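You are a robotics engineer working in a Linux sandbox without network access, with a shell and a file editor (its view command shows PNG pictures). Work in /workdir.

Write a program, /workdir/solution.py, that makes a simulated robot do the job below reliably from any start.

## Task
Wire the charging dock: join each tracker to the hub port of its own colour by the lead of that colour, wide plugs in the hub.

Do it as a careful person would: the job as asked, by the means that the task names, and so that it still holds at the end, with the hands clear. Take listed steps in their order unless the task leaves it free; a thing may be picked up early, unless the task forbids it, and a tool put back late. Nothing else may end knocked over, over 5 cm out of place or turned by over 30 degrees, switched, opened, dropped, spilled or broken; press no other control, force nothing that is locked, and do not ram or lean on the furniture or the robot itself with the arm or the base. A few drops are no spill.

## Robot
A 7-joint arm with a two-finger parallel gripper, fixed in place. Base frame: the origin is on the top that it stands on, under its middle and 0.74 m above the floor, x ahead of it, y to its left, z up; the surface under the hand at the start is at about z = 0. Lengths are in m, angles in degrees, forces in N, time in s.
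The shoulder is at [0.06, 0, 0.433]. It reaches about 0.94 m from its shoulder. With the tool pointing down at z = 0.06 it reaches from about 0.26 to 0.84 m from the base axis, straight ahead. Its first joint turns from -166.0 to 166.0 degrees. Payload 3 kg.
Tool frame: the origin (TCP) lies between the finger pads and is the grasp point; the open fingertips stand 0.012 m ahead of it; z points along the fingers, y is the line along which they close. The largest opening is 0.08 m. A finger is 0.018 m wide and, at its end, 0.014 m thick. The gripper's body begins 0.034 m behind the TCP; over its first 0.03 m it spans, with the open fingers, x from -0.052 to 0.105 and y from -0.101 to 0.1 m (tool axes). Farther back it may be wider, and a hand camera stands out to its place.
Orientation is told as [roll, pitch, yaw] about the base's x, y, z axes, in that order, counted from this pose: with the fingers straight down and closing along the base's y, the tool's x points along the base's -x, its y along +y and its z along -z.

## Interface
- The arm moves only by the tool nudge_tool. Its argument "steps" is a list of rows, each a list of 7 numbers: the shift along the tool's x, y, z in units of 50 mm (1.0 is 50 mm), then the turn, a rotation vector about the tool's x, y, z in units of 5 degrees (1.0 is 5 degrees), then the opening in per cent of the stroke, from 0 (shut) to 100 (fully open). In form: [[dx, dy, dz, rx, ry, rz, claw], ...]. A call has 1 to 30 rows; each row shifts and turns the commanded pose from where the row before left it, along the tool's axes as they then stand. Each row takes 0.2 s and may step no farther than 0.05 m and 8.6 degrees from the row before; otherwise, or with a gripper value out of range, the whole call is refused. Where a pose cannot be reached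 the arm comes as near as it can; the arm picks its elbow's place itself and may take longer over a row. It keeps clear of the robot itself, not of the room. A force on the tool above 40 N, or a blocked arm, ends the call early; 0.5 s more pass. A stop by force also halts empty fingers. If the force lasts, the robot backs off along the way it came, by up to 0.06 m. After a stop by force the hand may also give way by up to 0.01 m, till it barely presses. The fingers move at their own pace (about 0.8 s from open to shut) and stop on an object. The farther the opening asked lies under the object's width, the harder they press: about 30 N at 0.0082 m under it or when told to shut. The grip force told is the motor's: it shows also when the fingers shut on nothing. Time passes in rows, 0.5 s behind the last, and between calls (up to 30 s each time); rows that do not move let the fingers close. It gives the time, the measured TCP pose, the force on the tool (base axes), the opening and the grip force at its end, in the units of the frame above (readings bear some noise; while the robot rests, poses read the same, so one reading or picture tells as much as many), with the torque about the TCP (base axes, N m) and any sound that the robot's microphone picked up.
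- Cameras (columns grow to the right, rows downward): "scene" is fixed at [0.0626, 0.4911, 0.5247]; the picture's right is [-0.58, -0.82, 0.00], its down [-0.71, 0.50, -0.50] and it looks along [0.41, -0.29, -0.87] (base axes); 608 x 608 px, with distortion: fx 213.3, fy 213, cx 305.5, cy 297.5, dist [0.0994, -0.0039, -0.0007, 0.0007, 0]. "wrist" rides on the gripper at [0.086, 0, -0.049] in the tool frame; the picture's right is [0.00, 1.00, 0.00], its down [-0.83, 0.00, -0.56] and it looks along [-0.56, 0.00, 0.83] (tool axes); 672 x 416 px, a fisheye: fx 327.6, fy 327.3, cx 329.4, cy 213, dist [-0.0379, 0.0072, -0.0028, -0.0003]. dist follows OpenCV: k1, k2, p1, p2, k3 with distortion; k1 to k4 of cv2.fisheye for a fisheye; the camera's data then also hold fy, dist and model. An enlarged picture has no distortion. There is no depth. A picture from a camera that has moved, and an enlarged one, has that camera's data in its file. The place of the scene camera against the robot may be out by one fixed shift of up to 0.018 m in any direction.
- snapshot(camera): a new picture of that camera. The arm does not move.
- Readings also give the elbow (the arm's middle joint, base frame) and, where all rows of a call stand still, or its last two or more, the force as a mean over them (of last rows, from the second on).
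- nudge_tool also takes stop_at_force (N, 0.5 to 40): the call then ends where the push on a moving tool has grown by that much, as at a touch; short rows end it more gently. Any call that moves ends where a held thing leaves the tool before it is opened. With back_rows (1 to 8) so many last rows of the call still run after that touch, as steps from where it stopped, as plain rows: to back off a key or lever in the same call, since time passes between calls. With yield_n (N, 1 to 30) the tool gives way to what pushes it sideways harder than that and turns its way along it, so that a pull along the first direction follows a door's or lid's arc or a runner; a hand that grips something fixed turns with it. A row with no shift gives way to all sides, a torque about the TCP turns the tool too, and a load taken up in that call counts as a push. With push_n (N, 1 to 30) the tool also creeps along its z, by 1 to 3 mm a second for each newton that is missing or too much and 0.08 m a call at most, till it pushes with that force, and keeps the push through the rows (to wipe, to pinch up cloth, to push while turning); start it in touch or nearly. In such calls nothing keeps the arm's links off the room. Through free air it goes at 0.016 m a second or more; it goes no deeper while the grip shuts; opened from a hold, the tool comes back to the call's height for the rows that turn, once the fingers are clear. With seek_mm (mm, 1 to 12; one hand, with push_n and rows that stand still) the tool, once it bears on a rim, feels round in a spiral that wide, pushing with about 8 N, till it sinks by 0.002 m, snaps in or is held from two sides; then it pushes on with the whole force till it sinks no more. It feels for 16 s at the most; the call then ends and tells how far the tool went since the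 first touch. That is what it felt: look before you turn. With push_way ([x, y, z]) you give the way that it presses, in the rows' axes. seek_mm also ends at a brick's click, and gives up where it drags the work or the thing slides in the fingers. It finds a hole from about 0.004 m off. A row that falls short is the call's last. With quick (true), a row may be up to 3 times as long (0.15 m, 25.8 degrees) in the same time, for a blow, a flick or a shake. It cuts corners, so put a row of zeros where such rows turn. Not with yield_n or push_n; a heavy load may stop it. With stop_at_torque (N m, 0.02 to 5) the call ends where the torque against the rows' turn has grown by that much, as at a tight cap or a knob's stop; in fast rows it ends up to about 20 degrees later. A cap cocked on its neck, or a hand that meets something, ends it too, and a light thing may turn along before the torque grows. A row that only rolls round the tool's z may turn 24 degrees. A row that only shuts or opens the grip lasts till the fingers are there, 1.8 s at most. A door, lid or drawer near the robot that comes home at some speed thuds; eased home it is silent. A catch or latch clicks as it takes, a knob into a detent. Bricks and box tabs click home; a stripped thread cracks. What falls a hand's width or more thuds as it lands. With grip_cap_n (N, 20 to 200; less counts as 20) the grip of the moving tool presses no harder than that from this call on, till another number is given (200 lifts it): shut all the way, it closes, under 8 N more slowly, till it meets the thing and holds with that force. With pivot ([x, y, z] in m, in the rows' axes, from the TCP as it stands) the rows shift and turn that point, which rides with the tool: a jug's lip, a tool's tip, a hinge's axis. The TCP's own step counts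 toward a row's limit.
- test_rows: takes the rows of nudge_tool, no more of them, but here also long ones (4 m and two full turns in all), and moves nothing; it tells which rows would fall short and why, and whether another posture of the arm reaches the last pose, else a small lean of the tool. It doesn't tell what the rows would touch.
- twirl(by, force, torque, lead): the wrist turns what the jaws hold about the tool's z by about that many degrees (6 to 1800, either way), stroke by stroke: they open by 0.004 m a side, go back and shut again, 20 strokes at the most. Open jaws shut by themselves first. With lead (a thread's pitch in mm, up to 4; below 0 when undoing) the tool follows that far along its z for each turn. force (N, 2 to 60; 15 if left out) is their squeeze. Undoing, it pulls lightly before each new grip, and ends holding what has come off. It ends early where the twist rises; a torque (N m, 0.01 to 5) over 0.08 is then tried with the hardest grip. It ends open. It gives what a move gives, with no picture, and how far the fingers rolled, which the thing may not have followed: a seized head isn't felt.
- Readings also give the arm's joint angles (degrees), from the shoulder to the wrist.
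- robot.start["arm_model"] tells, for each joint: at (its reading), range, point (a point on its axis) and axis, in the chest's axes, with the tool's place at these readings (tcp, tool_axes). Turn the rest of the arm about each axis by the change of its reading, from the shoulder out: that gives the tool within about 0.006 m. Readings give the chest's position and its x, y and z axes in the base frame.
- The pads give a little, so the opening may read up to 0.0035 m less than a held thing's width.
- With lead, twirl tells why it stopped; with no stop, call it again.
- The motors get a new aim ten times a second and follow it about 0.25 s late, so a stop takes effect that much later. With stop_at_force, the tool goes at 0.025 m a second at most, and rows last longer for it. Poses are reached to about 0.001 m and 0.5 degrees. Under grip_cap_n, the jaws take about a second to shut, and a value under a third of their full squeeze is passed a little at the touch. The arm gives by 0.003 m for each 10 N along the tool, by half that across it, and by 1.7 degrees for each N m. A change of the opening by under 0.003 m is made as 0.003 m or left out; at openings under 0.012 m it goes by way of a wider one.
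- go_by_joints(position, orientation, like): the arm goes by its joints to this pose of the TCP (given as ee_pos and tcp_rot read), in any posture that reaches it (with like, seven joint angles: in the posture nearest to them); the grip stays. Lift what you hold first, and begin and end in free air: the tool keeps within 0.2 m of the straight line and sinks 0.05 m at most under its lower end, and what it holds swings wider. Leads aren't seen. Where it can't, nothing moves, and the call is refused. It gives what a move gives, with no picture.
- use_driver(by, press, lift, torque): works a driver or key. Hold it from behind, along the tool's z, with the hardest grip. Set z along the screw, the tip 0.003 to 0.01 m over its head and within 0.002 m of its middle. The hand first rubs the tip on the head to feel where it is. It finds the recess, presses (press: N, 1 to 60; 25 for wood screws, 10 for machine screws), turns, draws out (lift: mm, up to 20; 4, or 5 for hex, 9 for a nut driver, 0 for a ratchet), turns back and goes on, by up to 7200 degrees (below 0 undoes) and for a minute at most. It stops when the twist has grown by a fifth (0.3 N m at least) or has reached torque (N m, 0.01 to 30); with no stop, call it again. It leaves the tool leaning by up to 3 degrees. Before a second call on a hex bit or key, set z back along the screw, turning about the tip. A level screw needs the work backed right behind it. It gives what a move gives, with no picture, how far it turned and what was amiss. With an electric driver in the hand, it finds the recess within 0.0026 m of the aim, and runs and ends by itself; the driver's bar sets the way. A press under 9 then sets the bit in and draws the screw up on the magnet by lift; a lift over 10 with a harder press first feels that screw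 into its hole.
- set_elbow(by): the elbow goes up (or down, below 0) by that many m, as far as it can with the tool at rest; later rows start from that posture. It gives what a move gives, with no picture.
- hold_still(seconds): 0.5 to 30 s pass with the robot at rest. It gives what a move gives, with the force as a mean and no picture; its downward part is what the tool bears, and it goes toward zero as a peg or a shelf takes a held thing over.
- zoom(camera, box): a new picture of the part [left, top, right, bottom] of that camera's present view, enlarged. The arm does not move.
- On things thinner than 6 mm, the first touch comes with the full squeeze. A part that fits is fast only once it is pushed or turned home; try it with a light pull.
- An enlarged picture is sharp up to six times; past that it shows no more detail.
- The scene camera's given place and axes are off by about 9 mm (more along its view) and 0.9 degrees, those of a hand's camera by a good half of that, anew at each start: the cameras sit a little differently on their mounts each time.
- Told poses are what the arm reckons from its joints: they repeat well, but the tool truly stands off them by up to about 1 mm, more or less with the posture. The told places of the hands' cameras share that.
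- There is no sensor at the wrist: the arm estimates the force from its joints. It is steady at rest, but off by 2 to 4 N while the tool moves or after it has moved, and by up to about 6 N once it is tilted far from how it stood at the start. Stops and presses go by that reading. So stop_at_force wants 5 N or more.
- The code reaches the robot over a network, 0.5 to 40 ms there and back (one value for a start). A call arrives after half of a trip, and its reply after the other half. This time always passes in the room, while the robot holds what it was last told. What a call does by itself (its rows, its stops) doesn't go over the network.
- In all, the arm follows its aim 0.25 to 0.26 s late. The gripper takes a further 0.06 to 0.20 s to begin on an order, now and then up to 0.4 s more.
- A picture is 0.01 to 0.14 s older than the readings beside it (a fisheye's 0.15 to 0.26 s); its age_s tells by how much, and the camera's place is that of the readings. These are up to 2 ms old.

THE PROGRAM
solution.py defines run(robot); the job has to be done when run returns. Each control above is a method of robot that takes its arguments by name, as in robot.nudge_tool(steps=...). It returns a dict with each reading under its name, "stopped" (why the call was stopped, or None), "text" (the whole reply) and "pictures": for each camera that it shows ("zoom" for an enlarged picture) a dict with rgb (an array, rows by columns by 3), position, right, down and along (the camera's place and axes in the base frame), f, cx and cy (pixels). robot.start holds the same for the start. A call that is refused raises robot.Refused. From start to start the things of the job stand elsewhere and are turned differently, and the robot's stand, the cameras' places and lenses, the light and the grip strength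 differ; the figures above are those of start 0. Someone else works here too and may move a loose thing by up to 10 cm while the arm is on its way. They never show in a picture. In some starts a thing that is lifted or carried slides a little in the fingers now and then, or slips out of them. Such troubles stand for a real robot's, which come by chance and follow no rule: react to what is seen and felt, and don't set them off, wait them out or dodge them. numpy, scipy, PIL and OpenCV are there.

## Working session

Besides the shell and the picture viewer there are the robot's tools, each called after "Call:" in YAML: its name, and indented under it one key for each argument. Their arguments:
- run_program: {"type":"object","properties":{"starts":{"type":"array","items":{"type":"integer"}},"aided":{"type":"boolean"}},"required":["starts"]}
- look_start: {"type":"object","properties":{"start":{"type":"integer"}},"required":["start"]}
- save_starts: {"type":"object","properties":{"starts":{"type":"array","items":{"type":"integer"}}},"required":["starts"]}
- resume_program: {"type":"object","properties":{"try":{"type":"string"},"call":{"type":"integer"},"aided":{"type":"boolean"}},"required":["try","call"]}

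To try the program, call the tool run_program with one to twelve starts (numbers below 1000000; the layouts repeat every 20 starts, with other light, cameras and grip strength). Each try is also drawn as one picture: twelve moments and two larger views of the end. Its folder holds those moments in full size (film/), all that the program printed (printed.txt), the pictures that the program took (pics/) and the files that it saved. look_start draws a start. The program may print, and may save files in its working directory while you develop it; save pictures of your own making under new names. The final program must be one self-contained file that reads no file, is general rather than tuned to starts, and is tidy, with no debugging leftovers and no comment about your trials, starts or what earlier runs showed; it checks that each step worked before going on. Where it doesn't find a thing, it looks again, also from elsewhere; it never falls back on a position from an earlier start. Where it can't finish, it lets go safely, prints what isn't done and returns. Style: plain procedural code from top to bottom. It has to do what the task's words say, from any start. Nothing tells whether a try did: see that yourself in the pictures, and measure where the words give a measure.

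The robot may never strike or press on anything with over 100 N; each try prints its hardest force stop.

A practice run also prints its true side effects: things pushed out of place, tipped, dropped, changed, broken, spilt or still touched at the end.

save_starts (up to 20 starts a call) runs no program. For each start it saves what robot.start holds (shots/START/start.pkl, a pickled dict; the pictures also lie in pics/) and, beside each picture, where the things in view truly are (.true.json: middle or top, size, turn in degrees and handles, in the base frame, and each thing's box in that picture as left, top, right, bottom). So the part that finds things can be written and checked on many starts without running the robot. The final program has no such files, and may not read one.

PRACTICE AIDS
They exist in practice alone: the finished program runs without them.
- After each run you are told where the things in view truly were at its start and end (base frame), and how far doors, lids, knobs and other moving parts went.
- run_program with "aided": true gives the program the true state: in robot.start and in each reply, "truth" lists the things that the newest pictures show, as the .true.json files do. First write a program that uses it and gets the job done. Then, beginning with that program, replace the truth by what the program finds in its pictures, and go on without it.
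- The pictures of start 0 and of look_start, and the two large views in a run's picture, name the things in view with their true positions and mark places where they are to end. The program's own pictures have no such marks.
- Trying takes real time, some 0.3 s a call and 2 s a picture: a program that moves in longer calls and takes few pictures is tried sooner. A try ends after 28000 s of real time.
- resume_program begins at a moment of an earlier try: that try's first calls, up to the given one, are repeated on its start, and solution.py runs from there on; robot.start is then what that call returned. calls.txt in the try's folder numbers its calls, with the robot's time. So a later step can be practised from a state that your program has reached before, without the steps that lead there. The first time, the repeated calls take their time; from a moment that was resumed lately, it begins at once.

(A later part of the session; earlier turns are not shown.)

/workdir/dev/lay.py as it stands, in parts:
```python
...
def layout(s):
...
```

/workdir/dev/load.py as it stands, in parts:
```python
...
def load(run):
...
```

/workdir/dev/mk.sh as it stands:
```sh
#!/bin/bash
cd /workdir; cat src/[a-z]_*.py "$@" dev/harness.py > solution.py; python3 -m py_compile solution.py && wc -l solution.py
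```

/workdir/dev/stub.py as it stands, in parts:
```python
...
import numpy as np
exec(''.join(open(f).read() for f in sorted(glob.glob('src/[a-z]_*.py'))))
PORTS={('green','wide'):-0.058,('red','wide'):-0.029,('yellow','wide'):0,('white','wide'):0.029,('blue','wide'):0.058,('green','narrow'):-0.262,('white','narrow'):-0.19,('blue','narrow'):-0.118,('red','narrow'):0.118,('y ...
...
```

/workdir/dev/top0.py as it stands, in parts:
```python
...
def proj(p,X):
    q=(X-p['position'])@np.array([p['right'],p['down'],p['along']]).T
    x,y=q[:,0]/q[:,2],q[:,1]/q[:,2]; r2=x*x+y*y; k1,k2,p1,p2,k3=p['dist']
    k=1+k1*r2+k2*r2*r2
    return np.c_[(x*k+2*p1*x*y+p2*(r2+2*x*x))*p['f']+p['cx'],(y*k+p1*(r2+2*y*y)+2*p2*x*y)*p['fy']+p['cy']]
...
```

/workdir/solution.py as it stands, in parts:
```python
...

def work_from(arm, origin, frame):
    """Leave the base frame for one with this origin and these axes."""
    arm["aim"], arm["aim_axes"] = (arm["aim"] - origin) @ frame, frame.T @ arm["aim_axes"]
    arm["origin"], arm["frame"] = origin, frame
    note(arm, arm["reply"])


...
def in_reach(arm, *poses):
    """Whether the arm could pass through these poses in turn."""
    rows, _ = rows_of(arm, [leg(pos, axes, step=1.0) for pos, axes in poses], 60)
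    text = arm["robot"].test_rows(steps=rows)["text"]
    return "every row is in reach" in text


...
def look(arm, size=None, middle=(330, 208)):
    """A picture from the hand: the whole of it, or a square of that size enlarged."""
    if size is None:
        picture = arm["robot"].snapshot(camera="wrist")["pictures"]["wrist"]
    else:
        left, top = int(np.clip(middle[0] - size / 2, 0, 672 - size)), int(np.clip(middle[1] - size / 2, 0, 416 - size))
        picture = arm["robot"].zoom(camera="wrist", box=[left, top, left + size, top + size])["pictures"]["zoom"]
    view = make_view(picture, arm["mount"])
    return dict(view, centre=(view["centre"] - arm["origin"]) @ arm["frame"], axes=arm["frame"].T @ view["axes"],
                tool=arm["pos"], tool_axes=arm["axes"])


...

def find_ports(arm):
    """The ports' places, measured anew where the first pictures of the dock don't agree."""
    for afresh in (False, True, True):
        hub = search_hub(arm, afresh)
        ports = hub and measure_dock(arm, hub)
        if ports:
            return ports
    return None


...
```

```bash
cd /workdir; cat > dev/phys.py <<'E'
"""My own rough cable model, for comparing handling orders."""
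import sys,glob,time,pickle,os; sys.path.insert(0,'dev')
import numpy as np, mujoco, cv2
from scipy.spatial.transform import Rotation as Rot
cv2.setNumThreads(1)
PORTS={('green','wide'):-0.058,('red','wide'):-0.029,('yellow','wide'):0,('white','wide'):0.029,('blue','wide'):0.058,('green','narrow'):-0.262,('white','narrow'):-0.19,('blue','narrow'):-0.118,('red','narrow'):0.118,('yellow','narrow'):0.19}
RGB={'red':(220,50,45),'yellow':(230,200,30),'green':(40,160,50),'blue':(40,100,220),'white':(235,235,235)}
CAX=np.array([[0.0,1.0,0.0],[-0.8274,0.0,-0.5616],[-0.5616,0.0,0.8274]]).T
TD=np.diag([-1.,1,-1]); W={'wide':.0079,'narrow':.0059}; TP={'wide':.0225,'narrow':.020}
PAR=dict(EI=3e-5,rho=0.016,plug=0.004,mu=0.5,tau=0.05,rest=0.0,fl=0.0,N=17,L=0.34,dt=0.002)
def layouts():
    if os.path.exists('dev/layouts.pkl'): return pickle.load(open('dev/layouts.pkl','rb'))
    from lay import layout
    known={2:(.275,.271),4:(.375,.271),5:(.375,.271),6:(.325,.221),9:(.275,.221),14:(.375,.271),16:(.375,.271),17:(.375,.271)}
    out={}
    for n in range(20):
        d,hx,fy,_=layout(n); hx,fy=known.get(n,(hx,fy))
        out[n]=(hx,fy,{(c,k):(d[f'{k} {c} plug']['centre'][0]-hx,d[f'{k} {c} plug']['centre'][1]-fy,np.radians(d[f'{k} {c} plug']['yaw']+90)) for c,k in PORTS})
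    pickle.dump(out,open('dev/layouts.pkl','wb')); return out
def plug_xml(c,k,s,P):
    w=W[k]; m=P['plug']
    return f'<geom name="{c}{k}" type="box" size=".013 {w} .0045" mass="{m}" class="l"/><geom type="box" pos="{s*(TP[k]+.013)/2} 0 0" size="{(TP[k]-.013)/2} {w-.002} .002" mass="{m/5}" class="t"/><geom type="capsule" fromto="{-s*.014} 0 0 {-s*.020} 0 0" size=".0027" mass="{m/10}" class="l"/>'
def build(cols,hx,fy,P):
    N=P['N']; l=P['L']/N; k=P['EI']/l; x=''; eq=''
    for c in cols:
        s=f'<body name="{c}wide"><freejoint/>'+plug_xml(c,'wide',-1,P)
        J=f'<joint type="ball" stiffness="{k}" damping="{k*P["tau"]}" frictionloss="{P["fl"]}" armature="2e-7" %s/>'
        for i in range(N): s+=f'<body name="{c}{i}" pos="{.0225 if i==0 else l} 0 0">'+J%''+f'<geom type="capsule" fromto="0 0 0 {l} 0 0" size=".0018" mass="{P["rho"]*l}" class="l"/>'
        s+=f'<body name="{c}narrow" pos="{l+.0225} 0 0">'+J%'pos="-.0225 0 0"'+plug_xml(c,'narrow',1,P)+'</body>'*(N+2); x+=s
        for kk in W: eq+=f'<weld name="{c}{kk}" site1="s{c}{kk}" site2="p{c}{kk}" active="false" solref=".004 1" solimp=".99 .999 .001" torquescale=".05"/>'
        x=x.replace(f'<geom name="{c}wide"',f'<site name="p{c}wide" euler="0 0 180"/><geom name="{c}wide"').replace(f'<geom name="{c}narrow"',f'<site name="p{c}narrow"/><geom name="{c}narrow"')
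        x+=''.join(f'<site name="s{c}{kk}" pos="{PORTS[c,kk]} .0140 .034" euler="0 0 -90"/>' for kk in W)
    dock='<geom class="d" pos="0 -.0505 .028" size=".078 .05 .028"/><geom class="d" pos="-.036 -.03 .003" size=".265 .036 .003"/>'+''.join(f'<geom class="d" pos="{u} -.0325 .028" size=".032 .032 .027"/>' for (c,kk),u in PORTS.items() if kk=='narrow')
    dock+=f'<geom class="d" pos="-.433 .172 .053" size=".045 .043 .053"/><geom class="d" pos="-.48 .1 .005" size=".135 .12 .005"/><geom class="d" pos="{.055-hx} {.12-fy} .08" size=".1 .1 .02"/>'
    fing=''.join(f'<body name="f{s}" gravcomp="1"><joint name="f{s}" type="slide" axis="0 {s} 0" range="0 .04" damping="60" armature="1"/><geom class="h" pos="0 {s*.007} .003" size=".009 .007 .009"/><geom class="h" pos="0 {s*.0115} -.020" size=".0095 .009 .014" friction=".4"/></body>' for s in (-1,1))
    return mujoco.MjModel.from_xml_string(f'''<mujoco><size memory="60M"/><option timestep="{P['dt']}" integrator="implicitfast" cone="elliptic" impratio="5" iterations="25" tolerance="1e-6" jacobian="sparse"/>
<default><geom solref=".004 1" solimp=".97 .995 .0005" friction="{P['mu']} .003 .0001"/><default class="l"><geom contype="1" conaffinity="15"/></default><default class="t"><geom contype="8" conaffinity="0"/></default>
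<default class="d"><geom type="box" contype="2" conaffinity="0"/></default><default class="h"><geom type="box" contype="4" conaffinity="10" friction="1.0 .005 .0001" condim="4" mass=".03" priority="1" solimp=".995 .9995 .0005"/></default></default>
<worldbody><geom name="table" type="box" pos="-.21 -.1 -.05" size=".5 .35 .05" contype="3" conaffinity="8"/><geom type="plane" pos="0 0 -.74" size="3 3 1" contype="2" conaffinity="8"/>{dock}{x}
<body name="hand" gravcomp="1">{''.join(f'<joint name="{n}" type="slide" axis="{a}" damping="250"/>' for n,a in zip("xyz",("1 0 0","0 1 0","0 0 1")))}{''.join(f'<joint name="{n}" axis="{a}" damping="1.8" armature=".01"/>' for n,a in zip("cba",("0 0 1","0 1 0","1 0 0")))}
<inertial pos="0 0 0" mass="1" diaginertia=".003 .003 .003"/><body name="tool" quat="0 0 1 0" gravcomp="1"><geom class="h" pos="0 0 -.064" size=".024 .1 .03" friction=".4"/><geom class="h" pos=".085 0 -.06" size=".02 .022 .018" friction=".4"/>{fing}</body></body></worldbody>
<equality>{eq}<joint joint1="f1" joint2="f-1" solref=".004 1" solimp=".99 .999 .001"/></equality>
<actuator>{''.join(f'<position joint="{n}" kp="5000"/>' for n in "xyz")}{''.join(f'<position joint="{n}" kp="34"/>' for n in "cba")}<position joint="f1" kp="6000" forcerange="-12 12"/></actuator></mujoco>''')
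class World:
    def __init__(s,n,seed=0,cols=None,**par):
        s.P=P=dict(PAR,**par); s.hx,s.fy,pl=layouts()[n%20]; s.cols=cols or list(RGB); s.rg=rg=np.random.default_rng(seed)
        s.m=m=build(s.cols,s.hx,s.fy,P); s.d=d=mujoco.MjData(m); N=P['N']; l=P['L']/N
        for j,c in enumerate(rg.permutation(s.cols)):
            x,y,h=pl[c,'wide']; a=m.jnt_qposadr[m.body(c+'wide').jntadr[0]]
            if seed: x,y=x+rg.normal()*.004,max(y+rg.normal()*.004,.03)
            d.qpos[a:a+3]=x,y,.005+.0065*j; d.qpos[a+3:a+7]=np.cos((h+np.pi)/2),0,0,np.sin((h+np.pi)/2)
            ang=np.clip(((np.arange(N)+.5)*l-(P['L']-.094)/2)/.03,0,np.pi); dd=np.diff(np.r_[0,ang,np.pi])
            for i,t in enumerate(dd):
                d.qpos[a+7+4*i:a+11+4*i]=np.cos(t/2),0,0,np.sin(t/2); t*=P['rest']; m.qpos_spring[a+7+4*i:a+11+4*i]=np.cos(t/2),0,0,np.sin(t/2)
        s.q=m.joint('x').qposadr[0]; s.v=m.joint('x').dofadr[0]; s.eq={(c,k):m.equality(c+k).id for c in s.cols for k in W}; s.heard=''
        s.hg=set(np.where(m.geom_contype==4)[0]); s.ip=s.v; s.pull={k:0 for k in s.eq}; s.hold={k:rg.uniform(5,9) for k in s.eq}
        s.jump(np.array([0,.15,.2]),Rot.from_euler('ZYX',[90,30,0],degrees=True).as_matrix()@TD,.03); s.run(.6)
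    def six(s,p,A):
        e=Rot.from_matrix(A@TD).as_euler('ZYX'); e[0]=(e[0]+np.radians(60))%(2*np.pi)-np.radians(60); return np.r_[p,e]
    def jump(s,p,A,w):
        s.d.ctrl[:6]=s.d.qpos[s.q:s.q+6]=s.six(p,A); s.d.ctrl[6]=s.d.qpos[s.q+6]=s.d.qpos[s.q+7]=w/2; s.d.qvel[s.v:]=0; mujoco.mj_forward(s.m,s.d)
    def pose(s): q=s.d.qpos[s.q:s.q+6]; return q[:3].copy(),Rot.from_euler('ZYX',q[3:]).as_matrix()@TD
    def width(s): return max(0,s.d.qpos[s.q+6]+s.d.qpos[s.q+7])
    def force(s): return -s.d.qfrc_constraint[s.v:s.v+3]
    def touching(s): g=s.d.contact.geom; return bool(np.isin(g,list(s.hg)).any())
    def run(s,T,to=None,w=None,stop=None):
        d=s.d; n=max(1,int(round(T/.02))); c0=d.ctrl[:6].copy(); sub=int(round(.02/s.P['dt']))
        for i in range(n):
            if to is not None: d.ctrl[:6]=c0+(to-c0)*(i+1)/n
            if w is not None: d.ctrl[6]+=np.clip((w/2 if w>1e-4 else -.003)-d.ctrl[6],-.001,.001)
            mujoco.mj_step(s.m,d,sub)
            for k,e in s.eq.items():
                if d.eq_active[e] and k!=getattr(s,'fresh',None):
                    r=np.where((d.efc_type==0)&(d.efc_id==e))[0]; f=np.linalg.norm(d.efc_force[r[:3]])
                    s.pull[k]+=.4*(f-s.pull[k])
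                    if s.pull[k]>s.hold[k]*(1 if s.width()<.017 or d.qpos[s.q+2]>.07 else 5) and (abs(d.efc_force[r[2]])<.8*f or d.qpos[s.q+2]>.06): d.eq_active[e]=0; s.heard+='pop'; s.pull[k]=0; print('   [pop]',k)
            if stop and stop(): return False
        return True
    def plug(s,c,k):
        t=s.d.site('p'+c+k); return t.xpos.copy(),t.xmat.reshape(3,3).copy()
    def brief(s,c,k):
        p,R=s.plug(c,k); return np.r_[p[:2]*1000,(np.degrees(np.arctan2(R[1,0],R[0,0]))+270)%360-180]
    def cord(s,c):
        p,R=s.plug(c,'narrow'); return np.array([s.d.body(f'{c}{i}').xpos for i in range(s.P['N'])]+[p-R[:,0]*.0225])
    def paint(s,proj,eye,shape,f):
        im=np.full(shape+(3,),(185,190,205),np.uint8); B=lambda *a:np.array(np.meshgrid(*a)).reshape(3,-1).T
        def poly(Q,col,convex=True):
            p,z=proj(Q)
            if (z>.008).any(): cv2.fillConvexPoly(im,cv2.convexHull(np.clip(p[z>.008]*16,-4e5,4e5).astype(np.int32)),col,cv2.LINE_AA,4)
        poly(B(np.linspace(-.7,.29,34),np.linspace(-.3,.25,23),[0]),(150,150,147))
        poly(B([-.3,.23],[-.07,.006],[0,.006]),(60,60,65))
        poly(B([-.078,.078],[-.1,0],[.006,.056]),(105,108,118))
        for (c,k),u in PORTS.items():
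            if k=='narrow': poly(B([u-.032,u+.032],[-.064,0],[.006,.055]),(70,70,76))
        for (c,k),u in PORTS.items(): poly(B([u-.011,u+.011],[-.022,-.002] if k=='wide' else [-.04,-.02],[.056]),RGB[c])
        it=[]
        for c in s.cols:
            C=s.cord(c); C=np.vstack([C[:1],np.c_[.75*C[:-1]+.25*C[1:],.25*C[:-1]+.75*C[1:]].reshape(-1,3),C[-1:]])
            for a,b in zip(C,C[1:]): it.append(((a[2]+b[2])/2+.0018,np.vstack([a+OCT,b+OCT]),RGB[c]))
            for k in W:
                p,R=s.plug(c,k); w=W[k]
                it.append((p[2]+.002,B([.013,TP[k]],[-w+.002,w-.002],[-.0015,.0015])@R.T+p,(100,100,100)))
                it.append((p[2]+.0021,np.vstack([OCT*[0,1.85,1.85]-[.013,0,0],OCT*[0,1.3,1.3]-[.0225,0,0]])@R.T+p,RGB[c]))
                it.append((p[2]+.0035,B([-.013,.013],[-w,w],[-.0037,.0037])@R.T+p,RGB[c]))
        p,A=s.pose(); h=s.width()/2+.0002
        for sd in (-1,1): it.append((p[2]-.012,B([-.009,.009],[sd*h,sd*(h+.014)],[-.03,.012])@A.T+p,(40,40,42)))
        for _,Q,col in sorted(it,key=lambda t:t[0]): poly(Q,col)
        return im
    def top(s):
        return s.paint(lambda Q:(np.c_[(.30-Q[:,0])*900,(Q[:,1]+.035)*900],np.ones(len(Q))),None,(290,600),0)
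OCT=np.array([[np.cos(a)*np.cos(b),np.sin(a)*np.cos(b),np.sin(b)] for a in np.arange(8)*np.pi/4 for b in (-.8,0,.8)]+[[0,0,1],[0,0,-1]])*.0018
E
cat > dev/fit.py <<'E'
import sys; sys.path.insert(0,'dev')
from phys import *
def ax(h,t): return Rot.from_euler('ZYX',[np.degrees(h)+180,t,0],degrees=True).as_matrix()@TD
def go(w,p,A,v,op=None):
    c=w.d.ctrl[:6].copy(); to=w.six(p,A); w.run(max(np.linalg.norm(to[:3]-c[:3])/v,np.abs(to-c)[3:].max()/.7,.1),to,op)
def seat(w,c,k,t=14):
    p,R=w.plug(c,k); h=np.arctan2(R[1,0],R[0,0]); A=ax(h,t); g=p-R[:,0]*.004; g[2]=.0148
    w.jump(g+[0,0,.03],A,.022); go(w,g,A,.05); w.run(.8,w=0); go(w,np.r_[g[:2],.09],A,.1,0)
    A=ax(-np.pi/2,t); u=PORTS[c,k]; go(w,np.array([u,.058,.09]),A,.15,0); w.run(1,w=0); go(w,np.array([u,.03,.0445]),A,.06,0); go(w,np.array([u,.018,.0445]),A,.03,0)
    w.fresh=c,k; w.d.eq_active[w.eq[c,k]]=1; w.run(.3,w=.02); go(w,np.array([u,.018,.09]),A,.1,.02); w.run(.5)
CASES=[(1,'white','narrow',(-213.4,49.5,-40)),(12,'white','narrow',(-176.6,49.5,-23)),(12,'blue','narrow',(-119,42,-27)),(12,'green','wide',(-23.6,31,27)),(12,'yellow','wide',(38.5,47,30)),(1,'red','narrow',(229,49,24)),(1,'yellow','narrow',(108,89,-68))]
def trial(**par):
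    E=0; o=''
    for n,c,k,want in CASES:
        w=World(n,cols=[c],**par); m='wide' if k=='narrow' else 'narrow'; b0=w.brief(c,m); seat(w,c,k); b=w.brief(c,m); e=b-want
        E+=min(np.linalg.norm(e),70)+np.linalg.norm(b0[:2]-np.array(layouts()[n][2][c,m][:2])*1000); o+=' (%d %d %d)'%tuple(e)
    return E/len(CASES),o
if __name__=='__main__':
    for par in eval(sys.argv[1]):
        t=time.time(); print(par,'%.1f %s'%trial(**par),round(time.time()-t,1),flush=True)
E
python3 dev/fit.py "[dict(EI=e,rest=r) for e in (1e-5,3e-5,1e-4) for r in (0,1)]"
```

```text
{'EI': 1e-05, 'rest': 0} 48.7  (-4 3 36) (-36 106 39) (-2 0 24) (2 -1 -30) (23 47 -43) (4 2 -31) (3 -1 73) 30.7
{'EI': 1e-05, 'rest': 1} 48.8  (-4 3 36) (-36 106 39) (-2 0 25) (2 -1 -31) (23 47 -43) (4 2 -31) (3 -2 73) 25.7
{'EI': 3e-05, 'rest': 0} 43.6  (-4 3 30) (-34 106 24) (-2 0 23) (2 -1 -25) (22 48 -21) (4 2 -37) (4 0 51) 23.4
{'EI': 3e-05, 'rest': 1} 41.0  (-4 3 36) (-33 104 24) (-3 0 24) (2 -1 -30) (18 44 -9) (4 2 -31) (7 -6 34) 19.2
{'EI': 0.0001, 'rest': 0} 51.1  (9 0 17) (0 118 41) (0 3 -3) (-33 -2 -44) (-11 50 -53) (5 4 -54) (47 0 92) 24.1
{'EI': 0.0001, 'rest': 1} 27.8  (-5 0 3) (20 82 72) (-3 -1 15) (5 -1 -6) (16 33 46) (6 0 -12) (6 -10 0) 23.9
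```

```bash
cd /workdir; python3 - <<'E'
import sys; sys.path.insert(0,'dev')
from phys import *
t=time.time(); w=World(12,cols=['blue'],EI=2e-4,rest=1); print('build',time.time()-t)
for cols in (['blue'],None):
  for cone,solver in ((1,2),(0,2),(0,1),(0,0)):
    w=World(12,cols=cols,EI=2e-4,rest=1); w.m.opt.cone=cone; w.m.opt.solver=solver
    t=time.time(); mujoco.mj_step(w.m,w.d,200); print(cols,cone,solver,(time.time()-t)/200*1000,'ms',w.d.ncon,w.d.solver_niter[:5], w.d.nisland)
E
(python3 dev/fit.py "[dict(EI=e,rest=r,dt=.004) for e in (2e-4,5e-4) for r in (0.8,1)]" & python3 dev/fit.py "[dict(EI=e,rest=r,fl=f,dt=.004) for e,r,f in ((1e-4,0,1e-3),(1e-4,1,1e-3),(3e-5,0,2e-3),(3e-5,0,5e-4))]"; wait)
```

```text
build 0.22559428215026855
['blue'] 1 2 0.5352497100830078 ms 24 [1 1 0 0 0] 2
['blue'] 0 2 0.9471046924591064 ms 17 [6 1 0 0 0] 2
['blue'] 0 1 0.5881595611572266 ms 12 [25  0  0  0  0] 2
['blue'] 0 0 0.9663450717926025 ms 23 [25  1  0  0  0] 2
None 1 2 2.902590036392212 ms 98 [1 1 1 1 1] 5
None 0 2 5.0305163860321045 ms 87 [15  7  7  6  1] 5
None 0 1 36.92373037338257 ms 1686 [25  0  0  0  0] 1
None 0 0 3.900148868560791 ms 87 [25 25 25 25  1] 5
{'EI': 0.0002, 'rest': 0.8, 'dt': 0.004} 32.9  (-7 3 -19) (64 40 55) (-3 -1 -10) (7 2 16) (28 54 66) (7 -2 -7) (0 2 -20) 16.8
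{'EI': 0.0001, 'rest': 0, 'fl': 0.001, 'dt': 0.004} 49.3  (8 0 16) (0 117 40) (-1 3 -3) (-26 -4 -34) (-11 51 -55) (5 4 -53) (47 0 93) 19.4
{'EI': 0.0002, 'rest': 1, 'dt': 0.004} 25.7  (-4 -6 -10) (42 -2 34) (-2 -8 -4) (10 3 15) (18 18 40) (4 -2 1) (7 -21 -1) 13.2
{'EI': 0.0001, 'rest': 1, 'fl': 0.001, 'dt': 0.004} 27.6  (-4 0 5) (19 82 71) (-2 -1 15) (5 -1 -8) (13 31 41) (6 1 -12) (8 -12 1) 15.2
{'EI': 0.0005, 'rest': 0.8, 'dt': 0.004} 41.3  (7 -26 -3) (70 -8 38) (7 -20 -6) (-19 -8 15) (-43 -26 2) (10 -4 0) (46 -57 12) 14.0
{'EI': 3e-05, 'rest': 0, 'fl': 0.002, 'dt': 0.004} 43.2  (-4 4 30) (-34 107 23) (-2 0 22) (2 -1 -26) (22 49 -20) (4 2 -36) (5 0 50) 20.3
{'EI': 0.0005, 'rest': 1, 'dt': 0.004} 25.2  (1 -26 1) (0 -28 2) (3 -20 1) (-7 -4 14) (1 -12 20) (-4 -5 3) (23 -35 2) 13.3
{'EI': 3e-05, 'rest': 0, 'fl': 0.0005, 'dt': 0.004} 43.1  (-4 4 30) (-34 107 23) (-2 0 22) (2 -1 -26) (22 48 -20) (4 2 -36) (5 0 50) 21.0WARNING: Nan, Inf or huge value in QVEL at DOF 62. The simulation is unstable. Time = 0.7420.

WARNING: Nan, Inf or huge value in QACC at DOF 3. The simulation is unstable. Time = 0.0020.
```

```bash
cd /workdir; (python3 dev/fit.py "[dict(EI=e,rest=1,dt=.004,plug=p,rho=r) for e,p,r in ((2.5e-4,.007,.016),(2.5e-4,.007,.01),(1.5e-4,.004,.008),(3e-4,.008,.016),(4e-4,.01,.016))]" & python3 dev/fit.py "[dict(EI=e,rest=1,dt=.004,mu=m,tau=t) for e,m,t in ((2e-4,.3,.05),(2e-4,.8,.05),(3e-4,.8,.05),(1.5e-4,.5,.3),(1.5e-4,.3,.3))]"; wait)
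```

```text
{'EI': 0.00025, 'rest': 1, 'dt': 0.004, 'plug': 0.007, 'rho': 0.016} 23.1  (-1 -3 -11) (26 0 27) (0 -3 -6) (0 0 6) (14 34 54) (2 0 -1) (13 -12 -8) 13.3
{'EI': 0.0002, 'rest': 1, 'dt': 0.004, 'mu': 0.3, 'tau': 0.05} 28.4  (0 -19 -2) (50 -11 36) (0 -19 0) (-2 1 16) (3 -5 23) (3 -3 3) (20 -35 4) 17.9
{'EI': 0.00025, 'rest': 1, 'dt': 0.004, 'plug': 0.007, 'rho': 0.01} 30.0  (1 -2 -15) (-6 89 -119) (1 -3 -5) (-2 0 11) (8 40 63) (0 0 -1) (19 -4 -16) 13.3
{'EI': 0.0002, 'rest': 1, 'dt': 0.004, 'mu': 0.8, 'tau': 0.05} 28.3  (-7 1 -14) (-3 106 110) (-5 -2 0) (9 0 2) (22 48 59) (5 0 -3) (4 -5 -10) 13.2
{'EI': 0.00015, 'rest': 1, 'dt': 0.004, 'plug': 0.004, 'rho': 0.008} 21.1  (0 -3 -12) (4 -9 7) (0 -3 -6) (-1 -1 9) (10 37 59) (0 0 -2) (18 -5 -15) 13.0
{'EI': 0.0003, 'rest': 1, 'dt': 0.004, 'mu': 0.8, 'tau': 0.05} 24.5  (-5 -6 -10) (18 -11 22) (-6 -7 -7) (9 2 13) (11 31 53) (1 -2 1) (16 -8 -13) 12.9
{'EI': 0.0003, 'rest': 1, 'dt': 0.004, 'plug': 0.008, 'rho': 0.016} 21.1  (0 -4 -12) (1 -10 4) (0 -3 -7) (0 0 11) (10 36 57) (1 0 -2) (17 -5 -14) 14.2
{'EI': 0.00015, 'rest': 1, 'dt': 0.004, 'mu': 0.5, 'tau': 0.3} 23.1  (-6 -3 -6) (35 16 39) (-6 -5 0) (7 0 7) (16 19 38) (3 -1 0) (7 -18 -2) 18.1
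{'EI': 0.0004, 'rest': 1, 'dt': 0.004, 'plug': 0.01, 'rho': 0.016} 30.5  (0 -5 -14) (-56 10 -49) (1 -6 -4) (-2 -1 13) (9 39 62) (0 -1 0) (19 -4 -17) 13.9
{'EI': 0.00015, 'rest': 1, 'dt': 0.004, 'mu': 0.3, 'tau': 0.3} 25.4  (-4 -12 -3) (49 1 39) (-3 -12 -1) (0 3 15) (3 0 25) (2 -2 1) (16 -29 1) 16.9
```

```bash
cd /workdir; sed -i "s/^PAR=.*/PAR=dict(EI=2.8e-4,rho=0.016,plug=0.0075,mu=0.5,tau=0.08,rest=1.0,fl=0.0,N=17,L=0.34,dt=0.004)/" dev/phys.py
cat > dev/fake.py <<'E'
"""Run the program's sources on my own cable model. usage: fake.py OUTDIR START..."""
import sys; sys.path.insert(0,'dev')
import os; os.environ['OMP_NUM_THREADS']=os.environ['OPENBLAS_NUM_THREADS']='1'
from phys import *
import contextlib,traceback
np.set_printoptions(suppress=True,linewidth=170,legacy='1.25')
class Robot:
    Refused=Exception
    def __init__(s,n):
        rg=np.random.default_rng(n); f=rg.uniform(.8,1.25) if n>=20 else 1
        s.w=w=World(n,seed=n//20*n,EI=PAR['EI']*f); s.o=np.array([w.hx,w.fy,0]); s.p,s.A=w.pose(); s.t=0; s.n=0; s.op=.03; s.film=[]; s.hard=0; s.start=s.rep(); s.pops=0
    def rep(s,stopped=None,quiet=False):
        w=s.w; p,A=w.pose(); F=w.force(); s.n+=1; wd=w.width(); wd=wd-.0007 if s.op==0 and wd>.008 else wd-.0008 if s.op==0 and wd>.004 else max(0,wd-.002) if s.op==0 else wd
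        r=dict(t=round(s.t,1),ee_pos=(p+s.o).tolist(),tcp_rot=Rot.from_matrix(A@TD).as_euler('xyz',degrees=True).tolist(),force=F.tolist(),gripper_width=round(wd,4),stopped=stopped,text='')
        if w.heard: r['heard']=w.heard; s.pops+=w.heard.count('pop')
        print('  #%d %.0f'%(s.n,s.t),(p*1000).round(1),np.round(r['tcp_rot']),'F',F.round(),'w',round(wd*1000,1),w.heard,stopped or ''); w.heard=''; return r
    def test_rows(s,steps):
        A=s.A; ok=True; h=None
        for r in steps:
            A=A@Rot.from_rotvec(np.radians(np.array(r[3:6])*5)).as_matrix(); g=np.degrees(np.arctan2(A[1,0],A[0,0]))
            h=(g+252)%360-252 if h is None else h+(g-h+180)%360-180; ok&=-195<h<50
        return {'text':'every row is in reach' if ok else 'would fall short'}
    def held(s):
        w=s.w; p,A=w.pose()
        if s.op>0 or w.width()<.002: return None
        k=min(w.eq,key=lambda k:np.linalg.norm(w.plug(*k)[0]-p-A[:,2]*.008-A[:,0]*.008)); return k if np.linalg.norm(w.plug(*k)[0]-p)<.05 else None
    def near_port(s,k):
        w=s.w; p,R=w.plug(*k); tip=p+R[:,0]*TP[k[1]]
        for q,u in PORTS.items():
            e=np.array([u,0,.034])-tip
            if q[1]==k[1] and np.hypot(e[0],e[2])<.0037 and e[1]>-.008 and R[1,0]<-.975 and abs(R[2,2])>.96: return q,e
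        return None,None
    def nudge_tool(s,steps,stop_at_force=None,push_n=None,seek_mm=None,push_way=None,**o):
        assert 1<=len(steps)<=30; w=s.w; s.t+=.5; d=w.d
        if seek_mm:
            s.t+=3; k=s.held(); q,e=s.near_port(k) if k else (None,None)
            if q is None or q!=k:
                w.run(.2); print('   [no port]',k,q); return s.rep()
            w.run(.2,d.ctrl[:6]+np.r_[e*[1,0,1],0,0,0]); p,R=w.plug(*k)
            w.run(.5,d.ctrl[:6]+np.r_[0,.0138-p[1],0,0,0,0],stop=lambda:np.linalg.norm(w.force())>15); w.run(.1); p,R=w.plug(*k); s.p,s.A=w.pose()
            if p[1]<.0155:
                w.fresh=k; w.m.site_quat[w.m.site('s'+k[0]+k[1]).id]=Rot.from_matrix(Rot.from_euler('z',-90,degrees=True).as_matrix()*[1,np.sign(R[2,2]),np.sign(R[2,2])]).as_quat(scalar_first=True)
                d.eq_active[w.eq[k]]=1; w.heard+='snap'; w.run(.1); return s.rep('it sank')
            d.ctrl[:6]=w.six(s.p,s.A); return s.rep('it sank')
        P=[]; p,A=s.p,s.A
        for r in steps:
            r=np.array(r); assert np.linalg.norm(r[:3])<=1.0001 and np.linalg.norm(r[3:6])*5<=8.6 and 0<=r[6]<=100.001,r
            p=p+A@r[:3]*.05; A=A@Rot.from_rotvec(np.radians(r[3:6]*5)).as_matrix(); P.append((p,A,r[6]*.0008,np.linalg.norm(r[:3])*.05))
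        F0=w.force(); lim=lambda:np.linalg.norm(w.force())>40 or (stop_at_force and np.linalg.norm(w.force()-F0)>stop_at_force)
        had=s.op==0 and w.width()>.003; ran=False; sink=np.zeros(3)
        for p,A,op,dist in P:
            T=max(.2,dist/.025) if stop_at_force else .2
            if dist<1e-6 and abs(op-s.op)>1e-4: T=max(.2,abs(op-w.width())*10+.25)
            s.t+=T; s.op=op; here=d.qpos[w.q+2]
            if min(here,p[2])>.062 and not w.touching() and w.calm>.4: w.jump(p,A,op); s.p,s.A=p,A; continue
            if push_n: way=A@np.array(push_way if push_way is not None else [0,0,1]); sink=sink+way*np.clip(push_n-w.force()@way,-8,8)*.0002; p=p+sink
            ran=True; w.calm=0 if w.touching() else w.calm+T
            if not w.run(T*(.5 if stop_at_force else 1),w.six(p,A),op,lim):
                f=np.linalg.norm(w.force()); s.hard=max(s.hard,f); s.p,s.A=w.pose(); w.run(.15,w.six(s.p,s.A)); return s.rep('the force on the tool changed' if f<40 else 'passed its limit')
            s.p,s.A=p,A
            if had and op==0 and w.width()<.001: return s.rep('the held thing left the tool')
        if ran: w.run(.2,w=s.op)
        w.fresh=getattr(w,'fresh',None) if s.op==0 else None
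        return s.rep()
    def snapshot(s,camera): return {'pictures':{'wrist':s.zoom(camera,[128,0,544,416])['pictures']['zoom']}}
    def zoom(s,camera,box):
        p,A=s.w.pose(); c=p+A@np.array([0.0855,0.0,-0.0495]); A=A@CAX; dx,dy=((box[0]+box[2])/2-330)/327,((box[1]+box[3])/2-213)/327; A=A@Rot.from_rotvec([-dy,dx,0]).as_matrix(); f=336/np.tan((box[2]-box[0])/2/327)
        def proj(Q): q=(Q-c)@A; return q[:,:2]/np.maximum(q[:,2:],1e-3)*f+335.5,q[:,2]
        s.t+=.7; return {'pictures':{'zoom':dict(position=c+s.o,right=A[:,0],down=A[:,1],along=A[:,2],f=f,cx=335.5,cy=335.5,rgb=s.w.paint(proj,c,(672,672),f))}}
World.calm=1
def one(out,n,code):
    t0=time.time(); G={}
    with open(f'{out}/{n}.txt','w',buffering=1) as f, contextlib.redirect_stdout(f):
        r=Robot(n); exec(compile(code,'solution.py','exec'),G); G['LIMIT']=1200
        G['find_ports']=lambda arm:(G['work_from'](arm,r.o,np.eye(3)),dict(PORTS))[1]
        def shot(label):
            im=r.w.top()[:,:,::-1].copy(); cv2.putText(im,f'{len(r.film)} {label}',(5,282),0,.6,(0,0,0),2); r.film.append(im)
        def pr(*a,**k):
            if str(a[0]).startswith('====='): shot(f'{a[1]} {a[2]}'); a=(a[0],len(r.film)-1)+a[1:]
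            print(*a,**k)
        G['print']=pr; err=''
        try: G['run'](r)
        except Exception: traceback.print_exc(file=f); err='ERROR'
        shot('end')
    F=r.film; pickle.dump([cv2.imencode('.png',i)[1] for i in F],open(f'{out}/{n}.pkl','wb'))
    left=[c[0]+k[0] for (c,k),e in r.w.eq.items() if not r.w.d.eq_active[e]]
    print(n,'OK ' if not left else 'FAIL '+' '.join(left),err,'ops',len(F)-1,'pops',r.pops,'t %.0f hard %.0f cpu %.0f'%(r.t,r.hard,time.time()-t0),flush=True)
if __name__=='__main__':
    out=sys.argv[1]; os.makedirs(out,exist_ok=True); code=''.join(open(f).read() for f in sorted(glob.glob('src/[a-z]_*.py'))); open(out+'/code.py','w').write(code)
    from multiprocessing import Pool
    with Pool(2,maxtasksperchild=1) as p: p.starmap(one,[(out,int(n),code) for n in sys.argv[2:]],1)
E
cat > dev/ff.py <<'E'
import sys,pickle,cv2,numpy as np
# film of a stand-in run: ff.py DIR START [first [count]]
F=[cv2.imdecode(i,1) for i in pickle.load(open(f'{sys.argv[1]}/{sys.argv[2]}.pkl','rb'))]
a=int(sys.argv[3]) if len(sys.argv)>3 else 0; F=F[a:a+(int(sys.argv[4]) if len(sys.argv)>4 else 15)]
while len(F)%3: F.append(0*F[0])
cv2.imwrite('/tmp/m.png',cv2.resize(np.vstack([np.hstack(F[i:i+3]) for i in range(0,len(F),3)]),None,fx=.8,fy=.8,interpolation=cv2.INTER_AREA))
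E
sed -i 's/G\[.LIMIT.\]=1200/G["LIMIT"]=int(os.environ.get("LIMIT",1200))/' dev/fake.py
LIMIT=300 timeout 570 python3 dev/fake.py /tmp/f0 1 12; head -40 /tmp/f0/1.txt | cut -c1-130
```

```text
1 FAIL rw yw gn bw wn  ops 27 pops 1 t 305 hard 18 cpu 256
12 FAIL rw rn yn gn bw ww  ops 26 pops 2 t 310 hard 13 cpu 346
  #1 0 [ -0. 150. 200.] [ 0. 30. 90.] F [-0. -0. -0.] w 30.0  
{('green', 'wide'): -0.058, ('red', 'wide'): -0.029, ('yellow', 'wide'): 0, ('white', 'wide'): 0.029, ('blue', 'wide'): 0.058, ('g
  #2 2 [190.  189.3 184.4] [ 0. 30. 90.] F [-0. -0. -0.] w 22.0  
  #3 4 [-21.  189.3 184.4] [-0. 30. 90.] F [-0. -0. -0.] w 22.0  
  #4 7 [-232.   189.3  184.4] [-0. 30. 90.] F [-0. -0. -0.] w 22.0  
survey [('rw', 0.7, 233, 52, -7), ('rn', 0.7, 173, 60, -7), ('yw', 0.7, 111, 87, 6), ('yn', 0.7, 51, 81, 6), ('gw', 0.7, -14, 100,
  #5 9 [-13.9 149.1 104.4] [ 0. 30. 90.] F [-0. -0. -0.] w 22.0  
===== 0 green wide 1.0 [-13.9  99.9] 16 False 0.38
grip ([-0.004, 14.0, 0.0, 0.0, 0.022, 1.0, 0.0], 0.0) 0.0 refused 0
  #6 11 [-14.9 103.4  54.8] [  0.  14. 106.] F [-0. -0. -0.] w 22.3  
  #7 14 [-14.9 103.4  14.8] [  0.  14. 106.] F [-0. -0. -0.] w 22.3  
  #8 15 [-14.9 103.4  14.8] [  0.  14. 106.] F [-0. -0. -0.] w 15.0  
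  #9 17 [-58.   58.3  90. ] [-0. 14. 90.] F [-0. -0.  0.] w 15.0  
in hand wide 0.75 [-0.  -0.9  0.   0.2  0. ] 0.91 [  0.   -4.    2.2  -1.  -92.5] True
in hand narrow 0.41 [ 1.4 -0.8 -0.  69.7  0. ] 0.63 [   1.3   -3.1    1.1   63.2 -120.7] True
  #10 19 [-58.   33.3  41.4] [ 0. 19. 90.] F [-0. -0.  0.] w 15.0  
  #11 23 [-58.   18.7  42.2] [ 0. 19. 90.] F [-0.  1. -3.] w 15.0 snap it sank
seek snap -4.3 None
  #12 23 [-58.   19.   41.6] [ 0. 19. 90.] F [-0. -0. -0.] w 19.1  
  #13 25 [-58.   18.9  89.3] [ 0. 19. 90.] F [-0. -0. -0.] w 19.0  
  #14 26 [-58.  109.4 124.2] [ 0. 30. 90.] F [-0. -0. -0.] w 19.0  
seat green wide 0.98 [   0.    -1.     0.  -120.8    0. ]
  #15 29 [172.5 108.9 104.3] [ 0. 30. 90.] F [-0. -0. -0.] w 19.0  
===== 1 red narrow 1.0 [170.6  57.4] -8 False -0.55
grip ([-0.004, 14.0, 0.0, 0.0, 0.018, 1.0, 0.0], 0.0) 0.0 refused 0
  #16 31 [171.1  61.1  54.8] [ 0. 14. 82.] F [-0. -0. -0.] w 18.3  
  #17 33 [171.1  61.   14.8] [ 0. 14. 82.] F [-0. -0. -0.] w 18.3  
  #18 34 [171.1  61.   14.8] [ 0. 14. 82.] F [0. 0. 0.] w 11.0  
  #19 36 [118.   58.3  89.9] [ 0. 14. 90.] F [-0.  0.  0.] w 11.0  
in hand wide 0.41 [ -1.6  -3.2  -0.  -40.9   0. ] 0.58 [  -1.2    1.4   -4.1  -39.1 -283.2] True
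in hand narrow 0.75 [-0.  -1.1 -0.   0.5  0. ] 0.94 [  0.   -5.1   3.4   1.1 -45.1] False
  #20 38 [118.   27.2  44.2] [ 0. 14. 90.] F [-0. -0.  0.] w 11.0  
  #21 42 [118.   18.2  44.5] [ 0. 14. 90.] F [ 0. -1. -4.] w 11.0 snap it sank
seek snap -1.3 None
  #22 42 [118.   18.   43.7] [ 0. 14. 90.] F [-0. -0. -0.] w 15.0  
  #23 44 [118.   18.   89.2] [ 0. 14. 90.] F [-0. -0. -0.] w 15.0  
  #24 45 [118.  109.2 124.1] [-0. 30. 90.] F [-0. -0. -0.] w 15.0  
seat red narrow 0.99 [-0.  -0.9  0.  -1.3  0. ]
  #25 48 [-175.1  132.5  104.3] [-0. 30. 90.] F [-0. -0. -0.] w 15.0  
===== 2 blue narrow 1.0 [-175.    81.1] -22 False -0.55
```

```bash
cd /workdir; python3 - <<'E'
import re
s=open('dev/phys.py').read()
s=s.replace('solref=".004 1" solimp=".99 .999 .001" torquescale=".05"','solref=".008 1" solimp=".9995 .9999 .001" torquescale="1"')
open('dev/phys.py','w').write(s)
s=open('dev/fake.py').read()
s=s.replace("        def shot(label):","""        def in_hand(arm,bench,plug,expected):
            for k in G['missing'](bench,plug['colour']):
                p,R=r.w.plug(plug['colour'],k); pose=np.r_[p,np.arctan2(R[1,0],R[0,0]),np.arcsin(R[2,0])]; e=pose-expected
                if np.linalg.norm(e[:3])<.014 and abs(e[3])<.25 and abs(e[4])<.45 and abs(R[2,1])<.3: print('in hand',k,(e*1000).round(1)); return k,pose+r.w.rg.normal(size=5)*[.0003,.001,.001,.01,.02]
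        G['see_in_hand']=in_hand
        def shot(label):""")
open('dev/fake.py','w').write(s)
E
python3 dev/ff.py /tmp/f0 12 0 18; grep -v '^  #' /tmp/f0/12.txt | grep -v 'in hand\|^se' | cut -c1-110 | head -70
```

```text
{('green', 'wide'): -0.058, ('red', 'wide'): -0.029, ('yellow', 'wide'): 0, ('white', 'wide'): 0.029, ('blue',
survey [('rw', 0.7, 233, 90, 18), ('rn', 0.7, 175, 71, 18), ('yw', 0.7, 121, 80, -14), ('yn', 0.7, 62, 95, -13
===== 0 red narrow 1.0 [175.1  71.1] 18 False -0.41
grip ([-0.004, 14.0, 0.0, 0.0, 0.018, 1.0, 0.0], 0.0) 0.0 refused 0
===== 1 blue narrow 1.0 [-184.5   42. ] -3 False -0.41
grip ([-0.004, 14.0, 0.0, 0.0, 0.018, 1.0, 0.0], 0.0) 0.0 refused 0
===== 2 white narrow 0.97 [-271.9  136. ] 17 False -0.43
grip ([-0.004, 14.0, 0.0, 0.0, 0.018, 1.0, 0.0], 0.0) 0.08 refused 0
===== 3 green wide 1.0 [41.5 19.4] -3 False 0.3
grip ([-0.004, 14.0, 0.0, 0.0, 0.022, 1.0, 0.0], 0.0) 0.0 refused 0
===== 4 yellow wide 0.97 [117.   74.9] -6 False 0.27
grip ([-0.025, 7.0, 0.0, -0.002, 0.012, 1.0, 0.5], 0.25) 0.75 refused 0
===== 5 green narrow 1.0 [-26.9  25.1] 30 False -0.43
===== 6 green narrow 1.0 [-26.9  25.2] 30 False -0.56
===== 7 green narrow 1.0 [-26.9  25.1] 30 False -0.56
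===== 8 yellow narrow 1.0 [42.5 39.8] 34 False -0.55
grip ([-0.005, 35.0, -0.175, 0.0, 0.023, 1.0, 0.422], 0.0) 0.42 refused 0
survey [('rw', 0.7, 219, 90, 48), ('yn', 0.45, 181, 18, 24), ('gn', 0.7, -27, 25, 31), ('bw', 0.69, -115, 21, 
===== 9 white wide 0.98 [-159.6   28.5] 3 False 0.44
grip ([-0.025, 7.0, 0.0, -0.002, 0.012, 1.0, 0.5], 0.0) 0.5 refused 0
===== 10 red wide 1.0 [219.1  88.8] 48 False 0.31
grip ([-0.025, 7.0, 0.0, -0.002, 0.012, 1.0, 0.5], 0.0) 0.5 refused 0
===== 11 green narrow 0.94 [-27.8  22.5] 29 False -0.41
===== 12 red wide 0.67 [-18.7  51.8] -53 False 0.3
grip ([-0.018, 40.0, 0.524, 0.0, 0.04, 0.0, 4.177], 2.78) 7.22 refused 0
take failed 3.2 0.0397
===== 13 red wide 0.92 [ 3.2 49. ] -61 False 0.33
grip ([0.006, 25.0, 0.785, 0.0, 0.055, 0.0, 5.397], 6.54) 12.27 refused 0
put down [   25.   120.     4. -1571.     0.]
===== 14 white wide 0.52 [50.  50.1] 52 False 0.08
grip ([-0.006, 25.0, -0.524, 0.0, 0.04, 0.0, 3.847], 0.0) 3.88 refused 0
put down [   10.   120.     4. -1571.     0.]
===== 15 white wide 0.68 [ 14. 128.] 64 False -0.02
grip ([-0.025, 7.0, -0.14, 0.048, 0.026, 1.0, 1.162], 1.91) 3.32 refused 0
   [pop] ('red', 'narrow')
===== 16 green narrow 1.0 [-31.3  20.3] 27 False -0.55
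===== 17 green narrow 1.0 [-31.3  20.3] 27 False -0.54
===== 18 blue wide 0.69 [-108.5   20.7] -13 False 0.09
grip ([-0.028, 7.0, 0.0, 0.0, 0.012, 0.0, 2.9], 0.48) 3.38 refused 0
put down [  -95.    60.     4. -1571.     0.]
===== 19 blue wide 0.87 [-102.6   20.1] -10 False 0.18
grip ([-0.028, 7.0, 0.0, 0.0, 0.012, 0.0, 2.9], 0.0) 3.18 refused 0
put down [  -95.    60.     4. -1571.     0.]
===== 20 blue wide 1.0 [-89.6  53.2] 9 False 0.44
grip ([-0.004, 14.0, 0.0, 0.0, 0.022, 1.0, 0.0], 0.0) 0.43 refused 0
===== 21 yellow narrow 0.59 [190.4  12.8] 44 False 0.14
grip ([-0.028, 25.0, -0.524, 0.0, 0.035, 0.0, 4.177], 0.0) 4.65 refused 0
take failed -0.0 0.0351
===== 22 yellow narrow 0.6 [188.5  13.8] 46 False -0.01
grip ([-0.028, 40.0, -0.524, 0.0, 0.035, 0.0, 4.327], 0.0) 5.1 refused 0
   [pop] ('yellow', 'narrow')
take failed -0.0 0.0351
===== 23 yellow narrow 1.0 [187.7  17.3] 65 False -0.52
dragged 40 0.004 0
===== 24 yellow narrow 1.0 [159.8  87.1] 83 False -0.55
grip ([-0.006, 43.0, -0.524, 0.0, 0.035, 1.0, 1.797], 0.0) 1.8 refused 0
take failed -0.0 0.0351
===== 25 yellow narrow 1.0 [156.5  81.8] 78 False -0.55
grip ([-0.006, 43.0, -0.524, 0.0, 0.035, 1.0, 1.797], 0.0) 2.26 refused 0
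take failed -0.0 0.0351
Not done: these plugs are not in their ports: wide red, wide white, wide blue, narrow green, narrow yellow
```

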